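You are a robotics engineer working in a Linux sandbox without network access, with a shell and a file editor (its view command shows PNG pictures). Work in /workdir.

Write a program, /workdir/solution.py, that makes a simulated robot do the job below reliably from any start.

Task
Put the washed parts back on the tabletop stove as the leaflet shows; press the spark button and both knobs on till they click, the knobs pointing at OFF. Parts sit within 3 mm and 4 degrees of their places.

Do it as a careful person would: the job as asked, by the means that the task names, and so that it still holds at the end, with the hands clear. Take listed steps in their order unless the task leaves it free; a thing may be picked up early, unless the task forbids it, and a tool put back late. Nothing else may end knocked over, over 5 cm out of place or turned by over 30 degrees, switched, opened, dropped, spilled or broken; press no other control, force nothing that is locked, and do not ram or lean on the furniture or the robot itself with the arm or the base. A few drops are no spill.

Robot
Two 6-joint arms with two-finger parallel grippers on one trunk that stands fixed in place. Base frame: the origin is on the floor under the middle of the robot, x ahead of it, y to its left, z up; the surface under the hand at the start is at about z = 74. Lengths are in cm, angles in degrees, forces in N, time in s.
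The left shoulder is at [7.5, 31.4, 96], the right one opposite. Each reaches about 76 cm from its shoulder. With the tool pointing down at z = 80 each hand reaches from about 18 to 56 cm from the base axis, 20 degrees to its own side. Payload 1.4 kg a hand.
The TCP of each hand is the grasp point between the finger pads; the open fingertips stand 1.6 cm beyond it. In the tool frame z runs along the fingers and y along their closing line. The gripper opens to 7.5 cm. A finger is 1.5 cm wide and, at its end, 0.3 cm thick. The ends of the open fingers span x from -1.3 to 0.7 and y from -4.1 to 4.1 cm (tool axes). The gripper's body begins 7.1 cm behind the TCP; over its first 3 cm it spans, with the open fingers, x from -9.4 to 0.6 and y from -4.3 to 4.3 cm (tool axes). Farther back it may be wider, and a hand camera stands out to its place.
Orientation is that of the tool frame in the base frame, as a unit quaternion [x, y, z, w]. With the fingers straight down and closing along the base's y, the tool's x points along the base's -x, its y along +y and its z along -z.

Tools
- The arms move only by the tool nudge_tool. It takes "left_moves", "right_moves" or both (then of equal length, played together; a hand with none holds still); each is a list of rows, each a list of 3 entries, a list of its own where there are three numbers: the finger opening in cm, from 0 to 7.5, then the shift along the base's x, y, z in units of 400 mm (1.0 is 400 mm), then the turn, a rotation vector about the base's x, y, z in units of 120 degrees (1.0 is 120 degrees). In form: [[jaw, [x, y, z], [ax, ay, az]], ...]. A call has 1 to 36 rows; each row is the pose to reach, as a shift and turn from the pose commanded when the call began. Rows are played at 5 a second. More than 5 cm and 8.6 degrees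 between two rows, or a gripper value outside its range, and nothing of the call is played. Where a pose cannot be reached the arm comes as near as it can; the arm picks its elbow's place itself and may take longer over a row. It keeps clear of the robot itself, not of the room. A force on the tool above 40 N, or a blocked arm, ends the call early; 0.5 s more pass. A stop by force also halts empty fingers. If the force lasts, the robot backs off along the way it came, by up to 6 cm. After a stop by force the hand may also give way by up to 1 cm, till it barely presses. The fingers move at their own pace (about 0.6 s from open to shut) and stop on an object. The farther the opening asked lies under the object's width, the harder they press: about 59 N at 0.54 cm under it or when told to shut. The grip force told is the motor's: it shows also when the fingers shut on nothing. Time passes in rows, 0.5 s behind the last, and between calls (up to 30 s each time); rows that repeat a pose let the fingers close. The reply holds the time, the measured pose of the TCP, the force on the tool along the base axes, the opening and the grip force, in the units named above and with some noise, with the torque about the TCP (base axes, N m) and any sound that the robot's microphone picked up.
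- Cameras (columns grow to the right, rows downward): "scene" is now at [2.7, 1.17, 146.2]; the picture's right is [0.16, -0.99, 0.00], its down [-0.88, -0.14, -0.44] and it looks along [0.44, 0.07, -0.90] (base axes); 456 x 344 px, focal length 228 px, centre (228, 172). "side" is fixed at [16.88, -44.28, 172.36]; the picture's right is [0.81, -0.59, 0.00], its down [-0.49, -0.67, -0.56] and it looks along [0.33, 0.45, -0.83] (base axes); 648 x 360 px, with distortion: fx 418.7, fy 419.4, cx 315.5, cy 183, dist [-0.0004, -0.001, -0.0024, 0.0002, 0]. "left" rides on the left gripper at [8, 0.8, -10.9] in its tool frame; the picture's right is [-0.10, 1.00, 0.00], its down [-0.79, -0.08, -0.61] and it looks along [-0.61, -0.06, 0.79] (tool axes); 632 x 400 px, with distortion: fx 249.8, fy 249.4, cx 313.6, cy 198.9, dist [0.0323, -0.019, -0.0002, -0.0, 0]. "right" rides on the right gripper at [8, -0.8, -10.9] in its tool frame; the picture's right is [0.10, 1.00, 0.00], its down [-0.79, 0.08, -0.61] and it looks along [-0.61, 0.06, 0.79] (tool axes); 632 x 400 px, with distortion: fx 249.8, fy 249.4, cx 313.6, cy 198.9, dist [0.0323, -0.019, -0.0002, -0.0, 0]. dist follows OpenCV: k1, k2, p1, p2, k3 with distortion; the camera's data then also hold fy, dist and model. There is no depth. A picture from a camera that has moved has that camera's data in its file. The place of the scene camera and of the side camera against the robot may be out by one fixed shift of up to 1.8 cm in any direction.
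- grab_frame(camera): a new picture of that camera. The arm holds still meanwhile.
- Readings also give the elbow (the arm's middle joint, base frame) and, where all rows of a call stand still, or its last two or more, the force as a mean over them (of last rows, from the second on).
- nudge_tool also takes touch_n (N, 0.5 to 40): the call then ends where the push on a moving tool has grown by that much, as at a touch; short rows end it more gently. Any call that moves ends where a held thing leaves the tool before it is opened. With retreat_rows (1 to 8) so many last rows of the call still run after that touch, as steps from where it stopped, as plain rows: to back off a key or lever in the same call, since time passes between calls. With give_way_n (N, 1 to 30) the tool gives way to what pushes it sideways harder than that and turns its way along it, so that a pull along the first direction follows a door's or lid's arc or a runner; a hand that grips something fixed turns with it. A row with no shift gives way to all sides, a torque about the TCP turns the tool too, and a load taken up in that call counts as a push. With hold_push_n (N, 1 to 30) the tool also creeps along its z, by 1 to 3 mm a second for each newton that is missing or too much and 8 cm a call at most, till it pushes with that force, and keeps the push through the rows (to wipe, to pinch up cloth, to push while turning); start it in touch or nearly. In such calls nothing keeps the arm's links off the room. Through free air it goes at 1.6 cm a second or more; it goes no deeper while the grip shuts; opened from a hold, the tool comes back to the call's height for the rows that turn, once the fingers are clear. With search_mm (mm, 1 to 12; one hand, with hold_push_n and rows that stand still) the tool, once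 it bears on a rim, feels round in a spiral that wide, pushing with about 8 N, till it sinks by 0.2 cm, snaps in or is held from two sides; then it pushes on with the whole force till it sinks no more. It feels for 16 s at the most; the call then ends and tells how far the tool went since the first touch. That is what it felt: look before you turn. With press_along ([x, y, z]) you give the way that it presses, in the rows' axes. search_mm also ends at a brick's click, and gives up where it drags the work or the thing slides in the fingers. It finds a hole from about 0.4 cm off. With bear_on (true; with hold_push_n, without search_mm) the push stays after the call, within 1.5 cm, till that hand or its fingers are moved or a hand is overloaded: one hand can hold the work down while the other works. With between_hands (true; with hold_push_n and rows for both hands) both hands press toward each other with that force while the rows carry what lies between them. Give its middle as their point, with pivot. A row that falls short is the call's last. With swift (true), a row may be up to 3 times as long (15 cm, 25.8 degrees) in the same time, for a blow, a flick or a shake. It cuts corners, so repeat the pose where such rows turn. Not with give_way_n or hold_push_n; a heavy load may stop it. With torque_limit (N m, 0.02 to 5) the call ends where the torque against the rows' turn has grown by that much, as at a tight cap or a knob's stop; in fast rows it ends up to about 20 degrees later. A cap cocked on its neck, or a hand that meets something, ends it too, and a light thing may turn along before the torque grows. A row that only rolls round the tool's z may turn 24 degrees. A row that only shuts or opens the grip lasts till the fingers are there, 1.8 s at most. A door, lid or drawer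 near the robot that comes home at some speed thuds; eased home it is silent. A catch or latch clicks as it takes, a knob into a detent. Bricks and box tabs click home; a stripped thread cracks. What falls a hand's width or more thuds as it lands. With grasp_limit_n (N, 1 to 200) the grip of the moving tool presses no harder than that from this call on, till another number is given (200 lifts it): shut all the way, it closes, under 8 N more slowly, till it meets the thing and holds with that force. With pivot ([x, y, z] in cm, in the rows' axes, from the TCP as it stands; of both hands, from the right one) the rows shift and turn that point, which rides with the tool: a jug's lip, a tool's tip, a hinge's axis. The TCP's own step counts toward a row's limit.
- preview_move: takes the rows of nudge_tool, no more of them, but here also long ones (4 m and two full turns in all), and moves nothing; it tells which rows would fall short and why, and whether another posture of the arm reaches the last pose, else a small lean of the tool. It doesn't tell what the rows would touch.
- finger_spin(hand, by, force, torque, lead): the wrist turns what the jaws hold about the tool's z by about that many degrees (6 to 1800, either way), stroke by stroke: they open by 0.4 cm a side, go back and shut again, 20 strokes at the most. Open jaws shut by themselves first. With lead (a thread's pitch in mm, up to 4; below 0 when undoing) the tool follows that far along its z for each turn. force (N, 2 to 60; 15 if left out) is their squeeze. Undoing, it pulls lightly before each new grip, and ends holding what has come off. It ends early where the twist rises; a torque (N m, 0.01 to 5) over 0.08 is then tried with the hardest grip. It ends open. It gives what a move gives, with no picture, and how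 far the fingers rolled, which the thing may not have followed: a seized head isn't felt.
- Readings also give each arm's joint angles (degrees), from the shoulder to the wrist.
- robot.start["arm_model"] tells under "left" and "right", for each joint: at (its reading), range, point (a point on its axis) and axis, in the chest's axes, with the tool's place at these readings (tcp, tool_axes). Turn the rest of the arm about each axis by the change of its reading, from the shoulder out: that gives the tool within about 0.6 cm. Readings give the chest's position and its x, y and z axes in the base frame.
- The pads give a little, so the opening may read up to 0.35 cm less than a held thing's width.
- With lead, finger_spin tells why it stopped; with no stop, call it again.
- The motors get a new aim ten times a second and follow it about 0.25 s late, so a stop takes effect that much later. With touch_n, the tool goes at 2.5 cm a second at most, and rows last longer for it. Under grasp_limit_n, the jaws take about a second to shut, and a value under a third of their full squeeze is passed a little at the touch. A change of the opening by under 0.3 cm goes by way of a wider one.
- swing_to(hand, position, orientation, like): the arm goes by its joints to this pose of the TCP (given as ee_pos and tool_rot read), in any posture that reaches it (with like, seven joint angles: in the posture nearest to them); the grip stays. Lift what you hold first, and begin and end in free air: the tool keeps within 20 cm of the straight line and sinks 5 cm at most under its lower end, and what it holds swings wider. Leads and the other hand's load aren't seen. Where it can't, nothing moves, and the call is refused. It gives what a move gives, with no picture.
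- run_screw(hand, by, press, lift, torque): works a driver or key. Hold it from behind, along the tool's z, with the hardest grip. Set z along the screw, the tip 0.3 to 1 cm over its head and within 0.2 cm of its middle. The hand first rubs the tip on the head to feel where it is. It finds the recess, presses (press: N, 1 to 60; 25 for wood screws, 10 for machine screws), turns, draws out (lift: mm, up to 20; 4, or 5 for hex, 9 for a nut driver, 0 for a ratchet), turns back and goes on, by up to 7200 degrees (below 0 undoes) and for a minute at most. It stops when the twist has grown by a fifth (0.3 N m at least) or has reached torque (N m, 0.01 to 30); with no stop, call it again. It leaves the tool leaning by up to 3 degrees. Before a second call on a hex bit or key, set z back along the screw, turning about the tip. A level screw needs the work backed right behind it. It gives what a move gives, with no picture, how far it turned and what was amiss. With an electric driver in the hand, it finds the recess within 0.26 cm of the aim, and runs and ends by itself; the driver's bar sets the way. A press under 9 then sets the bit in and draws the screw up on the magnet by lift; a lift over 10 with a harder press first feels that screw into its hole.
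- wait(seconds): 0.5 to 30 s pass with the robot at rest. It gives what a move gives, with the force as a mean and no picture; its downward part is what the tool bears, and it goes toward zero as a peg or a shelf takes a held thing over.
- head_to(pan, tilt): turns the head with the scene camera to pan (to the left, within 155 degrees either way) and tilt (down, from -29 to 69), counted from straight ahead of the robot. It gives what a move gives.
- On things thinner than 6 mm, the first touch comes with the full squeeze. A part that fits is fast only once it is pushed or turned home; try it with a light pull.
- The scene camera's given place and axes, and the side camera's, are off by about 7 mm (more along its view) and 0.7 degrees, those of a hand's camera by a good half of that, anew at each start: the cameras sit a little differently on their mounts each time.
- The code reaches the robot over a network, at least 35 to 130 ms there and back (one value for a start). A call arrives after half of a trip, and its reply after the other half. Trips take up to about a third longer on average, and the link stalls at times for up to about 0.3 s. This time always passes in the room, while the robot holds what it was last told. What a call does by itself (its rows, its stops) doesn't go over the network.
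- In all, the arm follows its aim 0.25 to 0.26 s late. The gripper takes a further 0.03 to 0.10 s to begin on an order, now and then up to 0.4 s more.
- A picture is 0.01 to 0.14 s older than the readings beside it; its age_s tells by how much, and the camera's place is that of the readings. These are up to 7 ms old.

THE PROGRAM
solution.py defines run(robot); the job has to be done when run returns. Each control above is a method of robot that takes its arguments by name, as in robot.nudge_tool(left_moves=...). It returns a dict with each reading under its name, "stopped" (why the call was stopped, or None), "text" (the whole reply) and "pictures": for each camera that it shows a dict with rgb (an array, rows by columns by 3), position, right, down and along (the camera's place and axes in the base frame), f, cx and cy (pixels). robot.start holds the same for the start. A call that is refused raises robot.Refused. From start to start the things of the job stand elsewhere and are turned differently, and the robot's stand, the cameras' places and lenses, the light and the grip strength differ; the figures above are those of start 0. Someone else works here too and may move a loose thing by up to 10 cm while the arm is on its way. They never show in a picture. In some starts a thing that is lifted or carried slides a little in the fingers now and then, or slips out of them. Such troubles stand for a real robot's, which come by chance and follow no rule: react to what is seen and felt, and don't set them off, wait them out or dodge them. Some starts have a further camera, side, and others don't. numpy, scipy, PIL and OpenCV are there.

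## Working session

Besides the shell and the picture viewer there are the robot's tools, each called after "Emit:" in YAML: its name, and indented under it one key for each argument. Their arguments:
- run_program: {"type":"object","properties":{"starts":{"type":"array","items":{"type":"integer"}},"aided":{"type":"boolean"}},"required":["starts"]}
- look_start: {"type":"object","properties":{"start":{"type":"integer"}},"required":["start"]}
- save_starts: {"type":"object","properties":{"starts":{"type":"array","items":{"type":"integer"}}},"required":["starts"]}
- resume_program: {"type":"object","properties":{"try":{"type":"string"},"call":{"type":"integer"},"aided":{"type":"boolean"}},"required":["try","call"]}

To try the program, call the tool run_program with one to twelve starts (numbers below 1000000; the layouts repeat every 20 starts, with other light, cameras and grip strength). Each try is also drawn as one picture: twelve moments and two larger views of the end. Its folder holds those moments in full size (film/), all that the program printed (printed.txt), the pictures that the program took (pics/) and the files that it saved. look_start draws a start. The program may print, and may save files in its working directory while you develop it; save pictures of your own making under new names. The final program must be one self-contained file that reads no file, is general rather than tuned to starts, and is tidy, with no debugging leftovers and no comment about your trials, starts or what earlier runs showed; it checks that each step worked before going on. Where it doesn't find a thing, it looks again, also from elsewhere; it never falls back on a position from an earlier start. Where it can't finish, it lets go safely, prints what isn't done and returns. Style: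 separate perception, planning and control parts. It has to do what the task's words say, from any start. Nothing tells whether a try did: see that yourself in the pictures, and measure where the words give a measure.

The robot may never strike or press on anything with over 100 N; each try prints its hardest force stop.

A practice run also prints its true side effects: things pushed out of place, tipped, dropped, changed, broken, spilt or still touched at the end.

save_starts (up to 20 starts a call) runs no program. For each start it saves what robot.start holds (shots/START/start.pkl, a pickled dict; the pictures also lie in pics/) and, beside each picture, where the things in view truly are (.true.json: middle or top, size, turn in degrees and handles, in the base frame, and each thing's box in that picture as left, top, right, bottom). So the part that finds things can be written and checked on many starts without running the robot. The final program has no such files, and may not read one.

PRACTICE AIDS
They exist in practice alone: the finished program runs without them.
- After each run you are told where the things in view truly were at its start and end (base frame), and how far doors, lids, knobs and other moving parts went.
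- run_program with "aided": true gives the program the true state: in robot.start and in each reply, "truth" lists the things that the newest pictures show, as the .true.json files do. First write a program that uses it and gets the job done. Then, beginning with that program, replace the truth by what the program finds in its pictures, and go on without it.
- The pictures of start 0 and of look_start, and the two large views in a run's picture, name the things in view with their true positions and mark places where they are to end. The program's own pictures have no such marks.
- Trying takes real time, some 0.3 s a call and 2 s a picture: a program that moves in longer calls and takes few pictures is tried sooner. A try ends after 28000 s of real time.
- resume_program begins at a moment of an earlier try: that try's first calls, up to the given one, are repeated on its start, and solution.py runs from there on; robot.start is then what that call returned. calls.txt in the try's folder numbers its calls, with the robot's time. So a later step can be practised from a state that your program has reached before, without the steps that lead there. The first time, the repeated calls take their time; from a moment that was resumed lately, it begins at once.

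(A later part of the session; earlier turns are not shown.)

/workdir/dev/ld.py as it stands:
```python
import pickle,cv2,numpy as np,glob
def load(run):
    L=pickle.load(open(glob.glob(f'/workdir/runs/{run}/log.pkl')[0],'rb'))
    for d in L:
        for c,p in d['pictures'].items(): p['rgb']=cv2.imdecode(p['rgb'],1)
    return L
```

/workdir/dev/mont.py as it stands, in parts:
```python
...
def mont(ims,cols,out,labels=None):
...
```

Emit:
run_program:
  starts: [16,10,9,1,13,6]
  aided: true

```text
start 16: the program ran to its end; ended at 74 s after 38 calls; force stops 0; side effects: none; picture: runs/008_start16/film.png
truly, at the start (base frame, cm): tabletop stove middle [50.7, 8.0, 78.3], turned -90.0 degrees; drip pan middle [60.6, 48.9, 75.3], turned -90.0 degrees; pan support middle [41.3, 48.9, 77.3], turned -90.0 degrees; large burner head middle [64.6, 34.2, 75.7], turned -90.0 degrees; large flame ring middle [73.9, -16.8, 74.6], turned 160.0 degrees; large burner cap middle [46.6, 34.2, 75.3], turned -90.0 degrees; drip pan middle [58.6, -39.6, 75.3], turned 11.0 degrees; pan support middle [40.6, -37.3, 77.3], turned -178.0 degrees; small burner head middle [64.6, -18.2, 75.7], turned -90.0 degrees; small flame ring middle [55.6, 34.2, 75.2], turned -90.0 degrees; small burner cap middle [57.8, -18.6, 75.3], turned 132.0 degrees; stove knob middle [37.6, 34.2, 76.0], turned -90.0 degrees; stove knob middle [33.4, -9.9, 75.4], turned -15.0 degrees; spark button middle [51.3, -20.1, 75.6], turned 1.0 degrees; green draining board middle [51.1, -27.2, 74.3], turned -90.0 degrees; teal draining board middle [51.1, 43.2, 74.3], turned -90.0 degrees
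truly, at the end (base frame, cm): tabletop stove middle [50.7, 8.0, 78.3], turned -90.0 degrees; drip pan middle [60.6, 48.9, 75.3], turned -90.0 degrees; pan support middle [41.3, 48.9, 77.3], turned -90.0 degrees; large burner head middle [64.6, 34.2, 75.7], turned -90.0 degrees; large flame ring middle [73.9, -16.8, 74.6], turned 160.0 degrees; large burner cap middle [46.6, 34.2, 75.3], turned -90.0 degrees; drip pan middle [58.6, -39.6, 75.3], turned 11.0 degrees; pan support middle [40.6, -37.3, 77.3], turned -178.0 degrees; small burner head middle [64.6, -18.2, 75.7], turned -90.0 degrees; small flame ring middle [55.6, 34.2, 75.2], turned -90.0 degrees; small burner cap middle [57.8, -18.6, 75.3], turned 132.0 degrees; stove knob middle [37.6, 34.2, 76.0], turned -90.0 degrees; stove knob middle [33.4, -9.9, 75.4], turned -15.0 degrees; spark button middle [51.3, -20.1, 75.6], turned 1.0 degrees; green draining board middle [51.1, -27.2, 74.3], turned -90.0 degrees; teal draining board middle [51.1, 43.2, 74.3], turned -90.0 degrees
 |  0.00 -0.01 -0.00]
   pic 8 left locate sup 0.99 seen 1163 [  0.2  -1.4   2.1 |  0.34 -0.36 -0.11] 
   calib left sup 0.98 [ -0.0   0.0  -0.0 | -0.00 -0.01  0.00]
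   pic 10 left locate sup 0.95 seen 1221 [  0.6   0.0  -0.1 |  0.03  0.14 -0.09] 
   calib left sup 0.98 [ -0.0   0.0  -0.0 | -0.00 -0.00  0.00]
   pic 12 left locate sup 0.96 seen 1215 [  0.0   0.1   0.1 | -0.04  0.07 -0.05] 
worth 18.963148601206424 [46.         47.96124306 95.        ]
   calib left sup 0.89 [  0.0   0.0   0.0 | -0.01  0.00 -0.01]
   pic 14 left locate sup 0.99 seen 25 [  0.0   0.0   0.0 |  0.00  0.00  0.00] 
worth 7.209026003706739 [46.         31.96124306 95.        ]
   calib left sup 0.92 [  0.0   0.0  -0.0 |  0.00 -0.00  0.00]
   pic 16 left locate sup 0.99 seen 498 [ -0.4   0.1   0.0 | -0.06 -0.19  0.04] 
worth 3.5037771831369673 [54.         47.96124306 88.        ]
   calib left sup 0.95 [ -0.0  -0.0  -0.0 |  0.00 -0.00 -0.00]
   pic 18 left locate sup 0.00 seen 0 [  0.0   0.0   0.0 |  0.00  0.00  0.00] 
worth 3.4417099230369668 [30.          7.96124306 95.        ]
   calib left sup 0.96 [ -0.0  -0.0  -0.0 |  0.00 -0.01  0.01]
   pic 20 left locate sup 0.98 seen 594 [ -0.1  -0.1   0.1 |  0.06 -0.10  0.04] 
   calib right sup 0.98 [  0.0   0.0   0.0 | -0.00  0.00  0.00]
   pic 24 right locate sup 0.99 seen 1189 [  1.4   0.4  -1.2 |  0.31  0.32 -0.10] 
   calib right sup 0.96 [  0.0   0.0   0.0 | -0.00  0.00  0.00]
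   pic 26 right locate sup 0.97 seen 872 [ -0.1  -0.0  -0.0 | -0.12 -0.24 -0.15] 
   calib right sup 0.98 [  0.0  -0.0   0.0 |  0.00  0.00  0.00]
   pic 29 right locate sup 0.99 seen 1204 [ -0.1  -0.1  -0.1 | -0.05  0.02 -0.00] 
worth 16.286595297076456 [ 46.         -32.03875694  95.        ]
   calib right sup 0.95 [  0.0   0.0   0.0 | -0.00  0.00 -0.00]
   pic 31 right locate sup 0.99 seen 15 [  0.0   0.0   0.0 |  0.00  0.00  0.00] 
worth 4.872112402048927 [ 54.         -40.03875694  88.        ]
   calib right sup 0.97 [ -0.0  -0.0  -0.0 |  0.00 -0.00 -0.00]
   pic 33 right locate sup 0.00 seen 0 [  0.0   0.0   0.0 |  0.00  0.00  0.00] 
worth 3.6617457926538837 [ 46.         -24.03875694  88.        ]
   calib right sup 0.98 [ -0.0   0.0  -0.0 | -0.00 -0.00  0.00]
   pic 35 right locate sup 0.99 seen 144 [  0.1   0.0   0.0 | -0.08 -0.00  0.02] 
worth 1.6498895230030957 [ 54.         -16.03875694  88.        ]
   calib right sup 0.97 [  0.0   0.0  -0.0 | -0.00 -0.00 -0.00]
   pic 38 right locate sup 0.99 seen 72 [  0.0   0.0   0.0 |  0.00  0.00  0.00]

start 10: the program ran to its end; ended at 80 s after 38 calls; force stops 0; side effects: none; picture: runs/008_start10/film.png
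truly, at the start (base frame, cm): tabletop stove middle [50.7, 8.0, 78.3], turned -90.0 degrees; drip pan middle [61.9, 48.2, 75.3], turned -89.0 degrees; pan support middle [42.6, 48.0, 77.3], turned -89.0 degrees; large burner head middle [66.0, 33.5, 75.7], turned -89.0 degrees; large flame ring middle [52.2, -17.0, 75.2], turned -122.0 degrees; large burner cap middle [48.0, 33.3, 75.3], turned -89.0 degrees; drip pan middle [73.1, -30.2, 75.1], turned -151.0 degrees; pan support middle [41.4, -33.9, 77.3], turned -87.0 degrees; small burner head middle [68.5, -3.5, 75.1], turned -5.0 degrees; small flame ring middle [57.0, 33.4, 75.2], turned -89.0 degrees; small burner cap middle [43.3, -16.4, 75.3], turned -46.0 degrees; stove knob middle [39.0, 33.3, 76.0], turned -89.0 degrees; stove knob middle [33.7, -22.9, 76.0], turned -74.0 degrees; spark button middle [50.8, -25.8, 75.6], turned -87.0 degrees; green draining board middle [50.9, -27.6, 74.3], turned -87.0 degrees; teal draining board middle [52.4, 42.4, 74.3], turned -89.0 degrees
truly, at the end (base frame, cm): tabletop stove middle [50.7, 8.0, 78.3], turned -90.0 degrees; drip pan middle [61.9, 48.2, 75.3], turned -89.0 degrees; pan support middle [42.6, 48.0, 77.3], turned -89.0 degrees; large burner head middle [66.0, 33.5, 75.7], turned -89.0 degrees; large flame ring middle [52.2, -17.0, 75.2], turned -122.0 degrees; large burner cap middle [48.0, 33.3, 75.3], turned -89.0 degrees; drip pan middle [73.1, -30.2, 75.1], turned -151.0 degrees; pan support middle [41.4, -33.9, 77.3], turned -87.0 degrees; small burner head middle [68.5, -3.5, 75.1], turned -5.0 degrees; small flame ring middle [57.0, 33.4, 75.2], turned -89.0 degrees; small burner cap middle [43.3, -16.4, 75.3], turned -46.0 degrees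; stove knob middle [39.0, 33.3, 76.0], turned -89.0 degrees; stove knob middle [33.7, -22.9, 76.0], turned -74.0 degrees; spark button middle [50.8, -25.8, 75.6], turned -87.0 degrees; green draining board middle [50.9, -27.6, 74.3], turned -87.0 degrees; teal draining board middle [52.4, 42.4, 74.3], turned -89.0 degrees
0 |  0.00  0.01  0.00]
   pic 8 left locate sup 0.99 seen 1176 [ -0.5  -0.7   0.3 | -1.19 -1.44 -0.10] 
   calib left sup 0.96 [  0.0  -0.0  -0.0 |  0.00 -0.00 -0.00]
   pic 10 left locate sup 0.94 seen 1132 [ -0.3  -0.2   0.2 |  0.05  0.24  0.00] 
   calib left sup 0.98 [  0.0   0.0   0.0 | -0.00  0.00  0.00]
   pic 12 left locate sup 0.97 seen 1221 [  0.2   0.2  -0.0 | -0.10  0.02 -0.08] 
worth 18.93194433908445 [46.         46.88163409 95.        ]
   calib left sup 0.91 [  0.0   0.0   0.0 | -0.00  0.00 -0.01]
   pic 14 left locate sup 0.98 seen 25 [  0.0   0.0   0.0 |  0.00  0.00  0.00] 
worth 8.036242574771904 [46.         30.88163409 95.        ]
   calib left sup 0.91 [  0.0   0.0  -0.0 | -0.00 -0.00  0.00]
   pic 16 left locate sup 0.99 seen 456 [ -0.1  -0.1  -0.0 |  0.10 -0.09  0.03] 
worth 3.7060925021674076 [54.         46.88163409 88.        ]
   calib left sup 0.97 [ -0.0  -0.0  -0.0 |  0.00 -0.00 -0.00]
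   pic 18 left locate sup 0.00 seen 0 [  0.0   0.0   0.0 |  0.00  0.00  0.00] 
worth 2.8657939776340986 [30.          6.88163409 95.        ]
   calib left sup 0.96 [ -0.0  -0.0  -0.0 | -0.00 -0.01  0.00]
   pic 20 left locate sup 0.99 seen 646 [  0.0  -0.2  -0.0 |  0.06 -0.09  0.04] 
   calib right sup 0.98 [  0.0  -0.0   0.0 |  0.01  0.00 -0.00]
   pic 24 right locate sup 0.99 seen 1118 [  1.5  -1.2  -1.1 | -1.22 -0.58 -0.01] 
   calib right sup 0.97 [ -0.0  -0.0  -0.0 | -0.00 -0.00  0.00]
   pic 26 right locate sup 0.96 seen 837 [ -0.2   0.2   0.1 | -0.31 -0.12 -0.20] 
   calib right sup 0.98 [ -0.0  -0.0  -0.0 |  0.00 -0.00 -0.00]
   pic 29 right locate sup 0.99 seen 1216 [ -0.0  -0.1  -0.1 |  0.04 -0.04  0.00] 
worth 15.670036060806478 [ 46.         -41.11836591  95.        ]
   calib right sup 0.96 [ -0.0  -0.0  -0.0 |  0.00 -0.00  0.00]
   pic 31 right locate sup 1.00 seen 146 [  0.3  -0.3  -0.1 |  0.27  0.06  0.18] 
worth 6.643195846256532 [ 46.         -25.11836591  95.        ]
   calib right sup 0.98 [ -0.0   0.0  -0.0 | -0.00 -0.00  0.00]
   pic 33 right locate sup 1.00 seen 489 [  0.1  -0.1   0.1 | -0.06  0.03  0.02] 
worth 2.843817022177492 [ 54.         -41.11836591  88.        ]
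   calib right sup 0.96 [  0.0  -0.0  -0.0 |  0.00 -0.00 -0.00]
   pic 35 right locate sup 0.00 seen 0 [  0.0   0.0   0.0 |  0.00  0.00  0.00] 
worth 1.7096910942425787 [ 54.         -17.11836591  88.        ]
   calib right sup 0.96 [  0.0   0.0   0.0 |  0.00  0.00 -0.00]
   pic 38 right locate sup 0.99 seen 56 [  0.0   0.0   0.0 |  0.00  0.00  0.00]

start 9: the program ran to its end; ended at 62 s after 35 calls; force stops 0; side effects: none; picture: runs/008_start9/film.png
truly, at the start (base frame, cm): tabletop stove middle [45.7, 2.4, 78.3], turned -91.0 degrees; drip pan middle [55.6, 43.9, 75.3], turned -90.0 degrees; pan support middle [36.3, 43.9, 77.3], turned -90.0 degrees; large burner head middle [59.6, 29.2, 75.7], turned -90.0 degrees; large flame ring middle [50.6, -23.2, 75.2], turned -90.0 degrees; large burner cap middle [41.6, 29.2, 75.3], turned -90.0 degrees; drip pan middle [60.1, -46.2, 75.3], turned 173.0 degrees; pan support middle [35.6, -47.1, 77.2], turned 174.0 degrees; small burner head middle [70.6, -27.8, 75.1], turned 163.0 degrees; small flame ring middle [50.6, 29.2, 75.2], turned -90.0 degrees; small burner cap middle [39.7, -27.1, 75.3], turned 87.0 degrees; stove knob middle [33.2, 31.0, 76.0], turned 5.0 degrees; stove knob middle [31.0, -25.6, 76.0], turned -64.0 degrees; spark button middle [49.0, -30.7, 75.6], turned 0.0 degrees; teal draining board middle [46.1, 38.2, 74.3], turned -90.0 degrees; green draining board middle [46.1, -32.2, 74.3], turned -90.0 degrees
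truly, at the end (base frame, cm): tabletop stove middle [45.7, 2.4, 78.3], turned -91.0 degrees; drip pan middle [55.6, 43.9, 75.3], turned -90.0 degrees; pan support middle [36.3, 43.9, 77.3], turned -90.0 degrees; large burner head middle [59.6, 29.2, 75.7], turned -90.0 degrees; large flame ring middle [50.6, -23.2, 75.2], turned -90.0 degrees; large burner cap middle [41.6, 29.2, 75.3], turned -90.0 degrees; drip pan middle [60.1, -46.2, 75.3], turned 173.0 degrees; pan support middle [35.6, -47.1, 77.2], turned 174.0 degrees; small burner head middle [70.6, -27.8, 75.1], turned 163.0 degrees; small flame ring middle [50.6, 29.2, 75.2], turned -90.0 degrees; small burner cap middle [39.7, -27.1, 75.3], turned 87.0 degrees; stove knob middle [33.2, 31.0, 76.0], turned 5.0 degrees; stove knob middle [31.0, -25.6, 76.0], turned -64.0 degrees; spark button middle [49.0, -30.7, 75.6], turned 0.0 degrees; green draining board middle [46.1, -32.2, 74.3], turned -90.0 degrees; teal draining board middle [46.1, 38.2, 74.3], turned -90.0 degrees
1 |  0.00 -0.02  0.01]
   pic 8 left locate sup 0.99 seen 1146 [  3.4   1.1  -2.2 |  1.39 -0.45 -0.45] 
   calib left sup 0.98 [ -0.0  -0.0  -0.0 |  0.00 -0.01  0.00]
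   pic 10 left locate sup 0.97 seen 1286 [  0.2   0.2   0.1 |  0.19  0.14  0.03] 
   calib left sup 0.98 [ -0.0  -0.0  -0.0 | -0.00 -0.00  0.00]
   pic 12 left locate sup 0.97 seen 1152 [ -0.0   0.0  -0.1 |  0.01 -0.08 -0.03] 
worth 17.81651740510909 [38.         41.50486004 95.        ]
   calib left sup 0.90 [ -0.0   0.0  -0.0 |  0.00 -0.00 -0.00]
   pic 14 left locate sup 0.98 seen 25 [  0.0   0.0   0.0 |  0.00  0.00  0.00] 
worth 7.2791011420708545 [54.         33.50486004 88.        ]
   calib left sup 0.95 [ -0.0   0.0  -0.0 |  0.00 -0.00 -0.00]
   pic 16 left locate sup 0.00 seen 0 [  0.0   0.0   0.0 |  0.00  0.00  0.00] 
worth 3.721588940861501 [54.         49.50486004 95.        ]
   calib left sup 0.97 [  0.0  -0.0  -0.0 | -0.00 -0.00  0.00]
   pic 18 left locate sup 0.00 seen 0 [  0.0   0.0   0.0 |  0.00  0.00  0.00] 
worth 2.8227216225708744 [46.         25.50486004 95.        ]
   calib left sup 0.93 [  0.0   0.0   0.0 | -0.01  0.00 -0.00]
   pic 20 left locate sup 0.98 seen 352 [ -0.3  -0.0  -0.0 | -0.02 -0.17  0.06] 
   calib right sup 0.97 [ -0.0   0.0  -0.1 | -0.01 -0.01 -0.01]
   pic 23 right locate sup 0.99 seen 1131 [ -0.3  -2.6   1.5 |  1.04 -0.13  0.07] 
   calib right sup 0.92 [ -0.0   0.0  -0.0 | -0.00 -0.01  0.00]
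   pic 25 right locate sup 0.97 seen 1114 [ -0.1   0.0  -0.3 | -0.18 -0.06 -0.20] 
   calib right sup 0.97 [ -0.0  -0.0  -0.0 |  0.00 -0.01 -0.00]
   pic 27 right locate sup 0.99 seen 1421 [ -0.1   0.0  -0.2 |  0.08 -0.09  0.02] 
worth 19.505108184871638 [ 46.         -38.49513996  88.        ]
   calib right sup 0.98 [ -0.0  -0.0  -0.0 | -0.00 -0.00  0.00]
   pic 29 right locate sup 0.00 seen 0 [  0.0   0.0   0.0 |  0.00  0.00  0.00] 
worth 5.8722988700282475 [ 38.         -38.49513996  95.        ]
   calib right sup 0.99 [ -0.0  -0.0  -0.0 |  0.00 -0.00  0.00]
   pic 31 right locate sup 0.98 seen 575 [  0.0   0.1  -0.0 |  0.05  0.15 -0.10] 
worth 2.9627024652644542 [ 54.         -22.49513996  88.        ]
   calib right sup 0.99 [  0.0   0.0  -0.0 | -0.00  0.00  0.00]
   pic 33 right locate sup 0.96 seen 383 [  0.1  -0.0   0.0 | -0.11  0.10  0.00] 
worth 2.1926492761522764 [ 54.         -46.49513996  88.        ]
   calib right sup 0.99 [ -0.0   0.0  -0.0 |  0.00 -0.00 -0.00]
   pic 35 right locate sup 0.00 seen 0 [  0.0   0.0   0.0 |  0.00  0.00  0.00]

start 1: the program ran to its end; ended at 73 s after 37 calls; force stops 0; side effects: none; picture: runs/008_start1/film.png
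truly, at the start (base frame, cm): tabletop stove middle [40.7, 18.0, 78.3], turned -90.0 degrees; drip pan middle [51.5, 57.8, 75.3], turned -91.0 degrees; pan support middle [32.2, 58.0, 77.3], turned -91.0 degrees; large burner head middle [55.3, 43.1, 75.7], turned -91.0 degrees; large flame ring middle [67.5, -12.4, 74.6], turned 30.0 degrees; large burner cap middle [37.3, 43.3, 75.3], turned -91.0 degrees; drip pan middle [54.5, -30.7, 75.3], turned -31.0 degrees; pan support middle [30.4, -31.3, 77.3], turned -16.0 degrees; small burner head middle [52.9, -11.0, 75.7], turned -109.0 degrees; small flame ring middle [46.3, 43.2, 75.2], turned -91.0 degrees; small burner cap middle [41.6, -10.6, 75.3], turned 179.0 degrees; stove knob middle [29.0, 41.9, 76.0], turned 24.0 degrees; stove knob middle [30.4, -7.1, 76.0], turned -152.0 degrees; spark button middle [32.5, -12.5, 75.6], turned -170.0 degrees; green draining board middle [39.7, -17.3, 74.3], turned -88.0 degrees; teal draining board middle [41.9, 52.2, 74.3], turned -91.0 degrees
truly, at the end (base frame, cm): tabletop stove middle [40.7, 18.0, 78.3], turned -90.0 degrees; drip pan middle [51.5, 57.8, 75.3], turned -91.0 degrees; pan support middle [32.2, 58.0, 77.3], turned -91.0 degrees; large burner head middle [55.3, 43.1, 75.7], turned -91.0 degrees; large flame ring middle [67.5, -12.4, 74.6], turned 30.0 degrees; large burner cap middle [37.3, 43.3, 75.3], turned -91.0 degrees; drip pan middle [54.5, -30.7, 75.3], turned -31.0 degrees; pan support middle [30.4, -31.3, 77.3], turned -16.0 degrees; small burner head middle [52.9, -11.0, 75.7], turned -109.0 degrees; small flame ring middle [46.3, 43.2, 75.2], turned -91.0 degrees; small burner cap middle [41.6, -10.6, 75.3], turned 179.0 degrees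; stove knob middle [29.0, 41.9, 76.0], turned 24.0 degrees; stove knob middle [30.4, -7.1, 76.0], turned -152.0 degrees; spark button middle [32.5, -12.5, 75.6], turned -170.0 degrees; green draining board middle [39.7, -17.3, 74.3], turned -88.0 degrees; teal draining board middle [41.9, 52.2, 74.3], turned -91.0 degrees
  -0.0 |  0.00 -0.00  0.00]
   pic 8 left locate sup 0.98 seen 1209 [  1.2   1.6  -4.3 |  0.16  0.17 -0.01] 
   calib left sup 0.96 [ -0.0  -0.0   0.0 | -0.00 -0.00 -0.00]
   pic 10 left locate sup 0.99 seen 1038 [ -0.2  -0.0   0.2 |  0.19  0.13 -0.11] 
   calib left sup 0.98 [  0.0   0.0   0.0 | -0.00  0.00 -0.00]
   pic 12 left locate sup 0.94 seen 1142 [ -0.1   0.2   0.1 | -0.10 -0.01 -0.03] 
worth 16.83756176029453 [46.         57.95422426 88.        ]
   calib left sup 0.93 [ -0.0  -0.0  -0.0 |  0.00  0.00 -0.00]
   pic 14 left locate sup 0.98 seen 289 [ -0.1  -0.0   0.1 | -0.00  0.03 -0.03] 
worth 7.180554585743374 [30.         65.95422426 95.        ]
   calib left sup 0.98 [ -0.0  -0.0  -0.0 |  0.00 -0.00 -0.00]
   pic 16 left locate sup 0.98 seen 300 [ -0.3   0.3   0.1 | -0.13 -0.03 -0.24] 
worth 6.16247553149829 [54.         41.95422426 95.        ]
   calib left sup 0.96 [  0.0  -0.0   0.0 |  0.00  0.00  0.00]
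   pic 18 left locate sup 0.97 seen 176 [  0.0  -0.1  -0.1 |  0.05  0.00  0.03] 
worth 3.850112393622961 [54.         17.95422426 95.        ]
   calib left sup 0.94 [  0.0   0.0   0.0 | -0.00  0.00 -0.00]
   pic 20 left locate sup 0.97 seen 320 [ -0.0   0.0  -0.1 | -0.01 -0.04  0.03] 
   calib right sup 0.95 [ -0.0  -0.0  -0.0 |  0.00 -0.02 -0.00]
   pic 24 right locate sup 0.98 seen 1216 [ -3.0  -0.8  -0.3 |  0.79 -0.51 -0.45] 
   calib right sup 0.96 [ -0.0   0.0  -0.0 | -0.00 -0.00  0.00]
   pic 26 right locate sup 0.91 seen 1069 [ -0.7   0.2   0.1 | -0.20  0.01 -0.14] 
   calib right sup 0.86 [ -0.0  -0.0  -0.0 |  0.00 -0.01 -0.00]
   pic 29 right locate sup 0.98 seen 1331 [  0.2  -0.0   0.0 |  0.08  0.01  0.03] 
worth 17.6009734630671 [ 46.         -22.04577574  88.        ]
   calib right sup 0.97 [  0.0  -0.0  -0.0 | -0.00  0.00  0.00]
   pic 31 right locate sup 0.00 seen 0 [  0.0   0.0   0.0 |  0.00  0.00  0.00] 
worth 5.481979981964651 [ 38.         -22.04577574  95.        ]
   calib right sup 0.97 [  0.0   0.0  -0.0 | -0.00 -0.00  0.00]
   pic 33 right locate sup 0.98 seen 860 [  0.5  -0.1  -0.0 | -0.13  0.02  0.18] 
worth 2.4521914424781937 [ 22.         -30.04577574  95.        ]
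   calib right sup 0.98 [  0.0  -0.0   0.0 |  0.00  0.01 -0.00]
   pic 35 right locate sup 0.94 seen 24 [  0.0   0.0   0.0 |  0.00  0.00  0.00] 
worth 1.7001038290518455 [54.         -6.04577574 88.        ]
   calib right sup 0.97 [ -0.0   0.0  -0.0 |  0.00 -0.00 -0.00]
   pic 37 right locate sup 0.00 seen 0 [  0.0   0.0   0.0 |  0.00  0.00  0.00]

start 13: the program ran to its end; ended at 70 s after 35 calls; force stops 0; side effects: none; picture: runs/008_start13/film.png
truly, at the start (base frame, cm): tabletop stove middle [35.7, 3.0, 78.3], turned -90.0 degrees; drip pan middle [46.9, 44.0, 75.3], turned -89.0 degrees; pan support middle [27.6, 43.6, 77.3], turned -89.0 degrees; large burner head middle [51.2, 29.4, 75.7], turned -89.0 degrees; large flame ring middle [29.1, -24.2, 75.2], turned -125.0 degrees; large burner cap middle [33.2, 29.0, 75.3], turned -89.0 degrees; drip pan middle [44.2, -39.2, 75.3], turned -92.0 degrees; pan support middle [27.8, -46.8, 77.3], turned 84.0 degrees; small burner head middle [57.6, -36.0, 75.1], turned 126.0 degrees; small flame ring middle [42.2, 29.2, 75.2], turned -89.0 degrees; small burner cap middle [21.3, -20.2, 75.3], turned 79.0 degrees; stove knob middle [24.5, 31.6, 76.0], turned -10.0 degrees; stove knob middle [21.0, -26.9, 76.0], turned -72.0 degrees; spark button middle [34.9, -31.4, 75.6], turned -92.0 degrees; green draining board middle [34.9, -33.2, 74.3], turned -92.0 degrees; teal draining board middle [37.5, 38.1, 74.3], turned -89.0 degrees
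truly, at the end (base frame, cm): tabletop stove middle [35.7, 3.0, 78.3], turned -90.0 degrees; drip pan middle [46.9, 44.0, 75.3], turned -89.0 degrees; pan support middle [27.6, 43.6, 77.3], turned -89.0 degrees; large burner head middle [51.2, 29.4, 75.7], turned -89.0 degrees; large flame ring middle [29.1, -24.2, 75.2], turned -125.0 degrees; large burner cap middle [33.2, 29.0, 75.3], turned -89.0 degrees; drip pan middle [44.2, -39.2, 75.3], turned -92.0 degrees; pan support middle [27.8, -46.8, 77.3], turned 84.0 degrees; small burner head middle [57.6, -36.0, 75.1], turned 126.0 degrees; small flame ring middle [42.2, 29.2, 75.2], turned -89.0 degrees; small burner cap middle [21.3, -20.2, 75.3], turned 79.0 degrees; stove knob middle [24.5, 31.6, 76.0], turned -10.0 degrees; stove knob middle [21.0, -26.9, 76.0], turned -72.0 degrees; spark button middle [34.9, -31.4, 75.6], turned -92.0 degrees; green draining board middle [34.9, -33.2, 74.3], turned -92.0 degrees; teal draining board middle [37.5, 38.1, 74.3], turned -89.0 degrees
 -0.00  0.02  0.00]
   pic 8 left locate sup 0.97 seen 1173 [ -0.5  -1.4   0.9 |  0.67  0.05 -0.11] 
   calib left sup 0.97 [ -0.0  -0.0  -0.0 |  0.00 -0.01  0.00]
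   pic 10 left locate sup 0.96 seen 1169 [  0.2  -0.1   0.0 |  0.07  0.15  0.00] 
   calib left sup 0.96 [ -0.0  -0.0  -0.0 |  0.01 -0.00  0.01]
   pic 12 left locate sup 0.93 seen 1246 [  0.1  -0.1   0.2 | -0.05 -0.01  0.04] 
worth 18.707026985451375 [38.         43.57788813 88.        ]
   calib left sup 0.95 [ -0.0   0.0  -0.0 | -0.00 -0.00 -0.01]
   pic 14 left locate sup 0.00 seen 0 [  0.0   0.0   0.0 |  0.00  0.00  0.00] 
worth 7.8485455309008865 [54.         35.57788813 88.        ]
   calib left sup 0.96 [  0.0   0.0  -0.0 |  0.00  0.00 -0.00]
   pic 16 left locate sup 0.99 seen 138 [ -0.3  -0.1  -0.1 |  0.07 -0.09 -0.04] 
worth 4.872466667204328 [30.         35.57788813 95.        ]
   calib left sup 0.95 [ -0.0   0.0  -0.0 | -0.00 -0.00 -0.00]
   pic 18 left locate sup 0.99 seen 806 [ -0.5  -0.1   0.1 |  0.05  0.05  0.12] 
worth 3.224823207569169 [22.          3.57788813 95.        ]
   calib left sup 0.97 [ -0.0   0.0  -0.0 | -0.00 -0.00  0.00]
   pic 20 left locate sup 0.99 seen 809 [ -0.2   0.1   0.0 | -0.01 -0.04  0.04] 
   calib right sup 0.97 [ -0.0  -0.1   0.0 |  0.01  0.00  0.01]
   pic 23 right locate sup 0.98 seen 1375 [ -3.1   1.7   1.7 |  1.25 -0.41 -0.37] 
   calib right sup 0.96 [ -0.0  -0.0  -0.0 |  0.00 -0.00  0.00]
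   pic 25 right locate sup 0.97 seen 1055 [ -0.3   0.0  -0.0 |  0.08 -0.01 -0.05] 
   calib right sup 0.88 [  0.0  -0.0   0.0 |  0.00  0.00  0.00]
   pic 27 right locate sup 0.98 seen 1267 [  0.1   0.0   0.2 | -0.08 -0.13 -0.02] 
worth 16.314467603992377 [ 38.         -36.42211187  88.        ]
   calib right sup 0.94 [  0.0  -0.0   0.0 |  0.00  0.00 -0.00]
   pic 29 right locate sup 0.00 seen 0 [  0.0   0.0   0.0 |  0.00  0.00  0.00] 
worth 4.7700260122235045 [ 54.         -28.42211187  88.        ]
   calib right sup 0.97 [  0.0  -0.0   0.0 |  0.00  0.00  0.00]
   pic 31 right locate sup 0.99 seen 54 [  0.0   0.0   0.0 |  0.00  0.00  0.00] 
worth 3.129585055212592 [ 22.         -44.42211187  95.        ]
   calib right sup 0.96 [  0.0  -0.0   0.0 | -0.00  0.01  0.00]
   pic 33 right locate sup 0.99 seen 384 [  0.4  -0.5   0.1 | -0.07  0.18  0.10] 
worth 1.8031821098443475 [ 46.         -28.42211187  95.        ]
   calib right sup 0.97 [ -0.0  -0.0   0.0 |  0.00  0.00 -0.00]
   pic 35 right locate sup 0.98 seen 485 [  0.0  -0.1  -0.1 | -0.07  0.01  0.10]

start 6: the program ran to its end; ended at 68 s after 37 calls; force stops 0; side effects: none; picture: runs/008_start6/film.png
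truly, at the start (base frame, cm): tabletop stove middle [45.7, 13.0, 78.3], turned -90.0 degrees; drip pan middle [55.6, 53.4, 75.3], turned -92.0 degrees; pan support middle [36.3, 54.0, 77.3], turned -92.0 degrees; large burner head middle [59.1, 38.6, 75.7], turned -92.0 degrees; large flame ring middle [46.8, -11.5, 75.2], turned -48.0 degrees; large burner cap middle [41.1, 39.2, 75.3], turned -92.0 degrees; drip pan middle [57.5, -35.3, 75.3], turned 93.0 degrees; pan support middle [34.7, -28.2, 77.3], turned 10.0 degrees; small burner head middle [59.6, -13.2, 75.7], turned -90.0 degrees; small flame ring middle [50.1, 38.9, 75.2], turned -92.0 degrees; small burner cap middle [70.6, -12.6, 74.7], turned -168.0 degrees; stove knob middle [33.7, 43.5, 76.0], turned -162.0 degrees; stove knob middle [35.7, -13.8, 76.0], turned -110.0 degrees; spark button middle [45.5, -23.7, 75.6], turned 91.0 degrees; teal draining board middle [45.9, 48.0, 74.3], turned -92.0 degrees; green draining board middle [46.1, -22.2, 74.3], turned -90.0 degrees
truly, at the end (base frame, cm): tabletop stove middle [45.7, 13.0, 78.3], turned -90.0 degrees; drip pan middle [55.6, 53.4, 75.3], turned -92.0 degrees; pan support middle [36.3, 54.0, 77.3], turned -92.0 degrees; large burner head middle [59.1, 38.6, 75.7], turned -92.0 degrees; large flame ring middle [46.8, -11.5, 75.2], turned -48.0 degrees; large burner cap middle [41.1, 39.2, 75.3], turned -92.0 degrees; drip pan middle [57.5, -35.3, 75.3], turned 93.0 degrees; pan support middle [34.7, -28.2, 77.3], turned 10.0 degrees; small burner head middle [59.6, -13.2, 75.7], turned -90.0 degrees; small flame ring middle [50.1, 38.9, 75.2], turned -92.0 degrees; small burner cap middle [70.6, -12.6, 74.7], turned -168.0 degrees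; stove knob middle [33.7, 43.5, 76.0], turned -162.0 degrees; stove knob middle [35.7, -13.8, 76.0], turned -110.0 degrees; spark button middle [45.5, -23.7, 75.6], turned 91.0 degrees; green draining board middle [46.1, -22.2, 74.3], turned -90.0 degrees; teal draining board middle [45.9, 48.0, 74.3], turned -92.0 degrees
0.1 | -0.01 -0.01 -0.01]
   pic 8 left locate sup 0.96 seen 1206 [ -1.4   4.4   2.7 | -0.91  1.60 -0.18] 
   calib left sup 0.97 [ -0.0   0.0  -0.1 | -0.00 -0.03 -0.00]
   pic 10 left locate sup 0.97 seen 1311 [ -0.1  -0.2  -0.1 |  0.09  0.20 -0.03] 
   calib left sup 0.98 [ -0.0  -0.0  -0.0 |  0.00 -0.01  0.00]
   pic 12 left locate sup 0.98 seen 1347 [  0.1   0.2  -0.1 | -0.05  0.04 -0.00] 
worth 17.531755660312882 [46.         54.31309536 88.        ]
   calib left sup 0.91 [ -0.0   0.0  -0.0 | -0.00 -0.01 -0.00]
   pic 14 left locate sup 0.00 seen 0 [  0.0   0.0   0.0 |  0.00  0.00  0.00] 
worth 8.107748582396722 [46.         38.31309536 95.        ]
   calib left sup 0.92 [ -0.0   0.0  -0.0 | -0.00 -0.00 -0.00]
   pic 16 left locate sup 0.96 seen 338 [ -0.1  -0.3  -0.0 |  0.19 -0.21  0.06] 
worth 3.4546855960207905 [38.         62.31309536 95.        ]
   calib left sup 0.96 [ -0.0  -0.0  -0.0 |  0.00 -0.01  0.00]
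   pic 18 left locate sup 0.96 seen 647 [ -0.7  -0.2   0.2 | -0.06  0.20 -0.30] 
worth 3.0291889025899272 [30.         14.31309536 95.        ]
   calib left sup 0.97 [ -0.0   0.0  -0.0 | -0.00 -0.00 -0.00]
   pic 21 left locate sup 0.99 seen 776 [ -0.0  -0.1  -0.0 |  0.02  0.08 -0.04] 
   calib right sup 0.98 [ -0.0   0.0  -0.0 | -0.01 -0.01 -0.00]
   pic 25 right locate sup 0.99 seen 1249 [ -0.3  -0.6  -1.2 | -0.83  1.49 -0.24] 
   calib right sup 0.88 [  0.0   0.0   0.0 | -0.01  0.01 -0.00]
   pic 27 right locate sup 0.95 seen 993 [  0.1   0.1  -0.0 |  0.11 -0.48 -0.14] 
   calib right sup 0.92 [  0.0  -0.0   0.0 |  0.00  0.00 -0.00]
   pic 29 right locate sup 0.98 seen 1365 [  0.0  -0.0   0.1 |  0.03  0.03  0.08] 
worth 17.231458455495353 [ 46.         -25.68690464  88.        ]
   calib right sup 0.95 [ -0.0   0.0  -0.0 | -0.00 -0.00 -0.00]
   pic 31 right locate sup 0.00 seen 0 [  0.0   0.0   0.0 |  0.00  0.00  0.00] 
worth 4.401896904364155 [ 46.         -33.68690464  95.        ]
   calib right sup 0.96 [  0.0   0.0  -0.0 |  0.00  0.00 -0.00]
   pic 33 right locate sup 0.96 seen 59 [  0.0   0.0   0.0 |  0.00  0.00  0.00] 
worth 2.9730053702729116 [46.         -9.68690464 88.        ]
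   calib right sup 0.98 [ -0.0   0.0  -0.0 | -0.01 -0.00 -0.00]
   pic 35 right locate sup 0.95 seen 293 [  0.2   0.0   0.0 | -0.03  0.18 -0.04] 
worth 1.5541111126958773 [ 30.         -33.68690464  95.        ]
   calib right sup 0.95 [ -0.0   0.0   0.0 |  0.00  0.00  0.00]
   pic 37 right locate sup 0.00 seen 0 [  0.0   0.0   0.0 |  0.00  0.00  0.00]
```

```bash
cd /workdir; python - <<'E'
import sys; sys.path.insert(0,'dev')
from ld import *; from mont import mont
t0=None
for n in (16,10,9,1,13,6):
    L=load(f'008_start{n}'); W=np.array([d['wall'] for d in L[1:]]); t0=t0 or W[0,0]; tag=np.array([d['tag'] for d in L[1:]])
    dur=W[:,1]-W[:,0]
    print(n,'from %.0f to %.0f'%(W[0,0]-t0,W[-1,1]-t0),'pics %d %.1f'%((tag=='grab_frame').sum(),dur[tag=='grab_frame'].sum()),'moves %d %.1f'%((tag=='nudge_tool').sum(),dur[tag=='nudge_tool'].sum()),'compute wall %.1f cpu %.1f'%((W[1:,0]-W[:-1,1]).sum(),W[-1,2]-W[0,2]))
ims=[]
for n,ks in ((16,(14,16,31,33)),(9,(14,16,29,33)),(6,(14,16,31,35))):
    L=load(f'008_start{n}')
    for k in ks: ims.append(cv2.resize(list(L[k]['pictures'].values())[0]['rgb'][::-1,::-1,::-1],None,fx=.62,fy=.62,interpolation=cv2.INTER_AREA))
mont(ims,4,'v/a.png')
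E
```

```text
16 from 0 to 108 pics 17 25.7 moves 20 68.1 compute wall 13.6 cpu 13.9
10 from -5 to 111 pics 17 28.1 moves 20 73.1 compute wall 12.8 cpu 13.0
9 from -64 to 51 pics 17 31.7 moves 17 67.1 compute wall 14.9 cpu 14.3
1 from -64 to 61 pics 17 32.3 moves 19 78.0 compute wall 14.2 cpu 13.9
13 from -65 to 57 pics 17 32.1 moves 17 73.7 compute wall 13.9 cpu 14.0
6 from -63 to 57 pics 17 32.7 moves 19 72.0 compute wall 14.1 cpu 13.8
```

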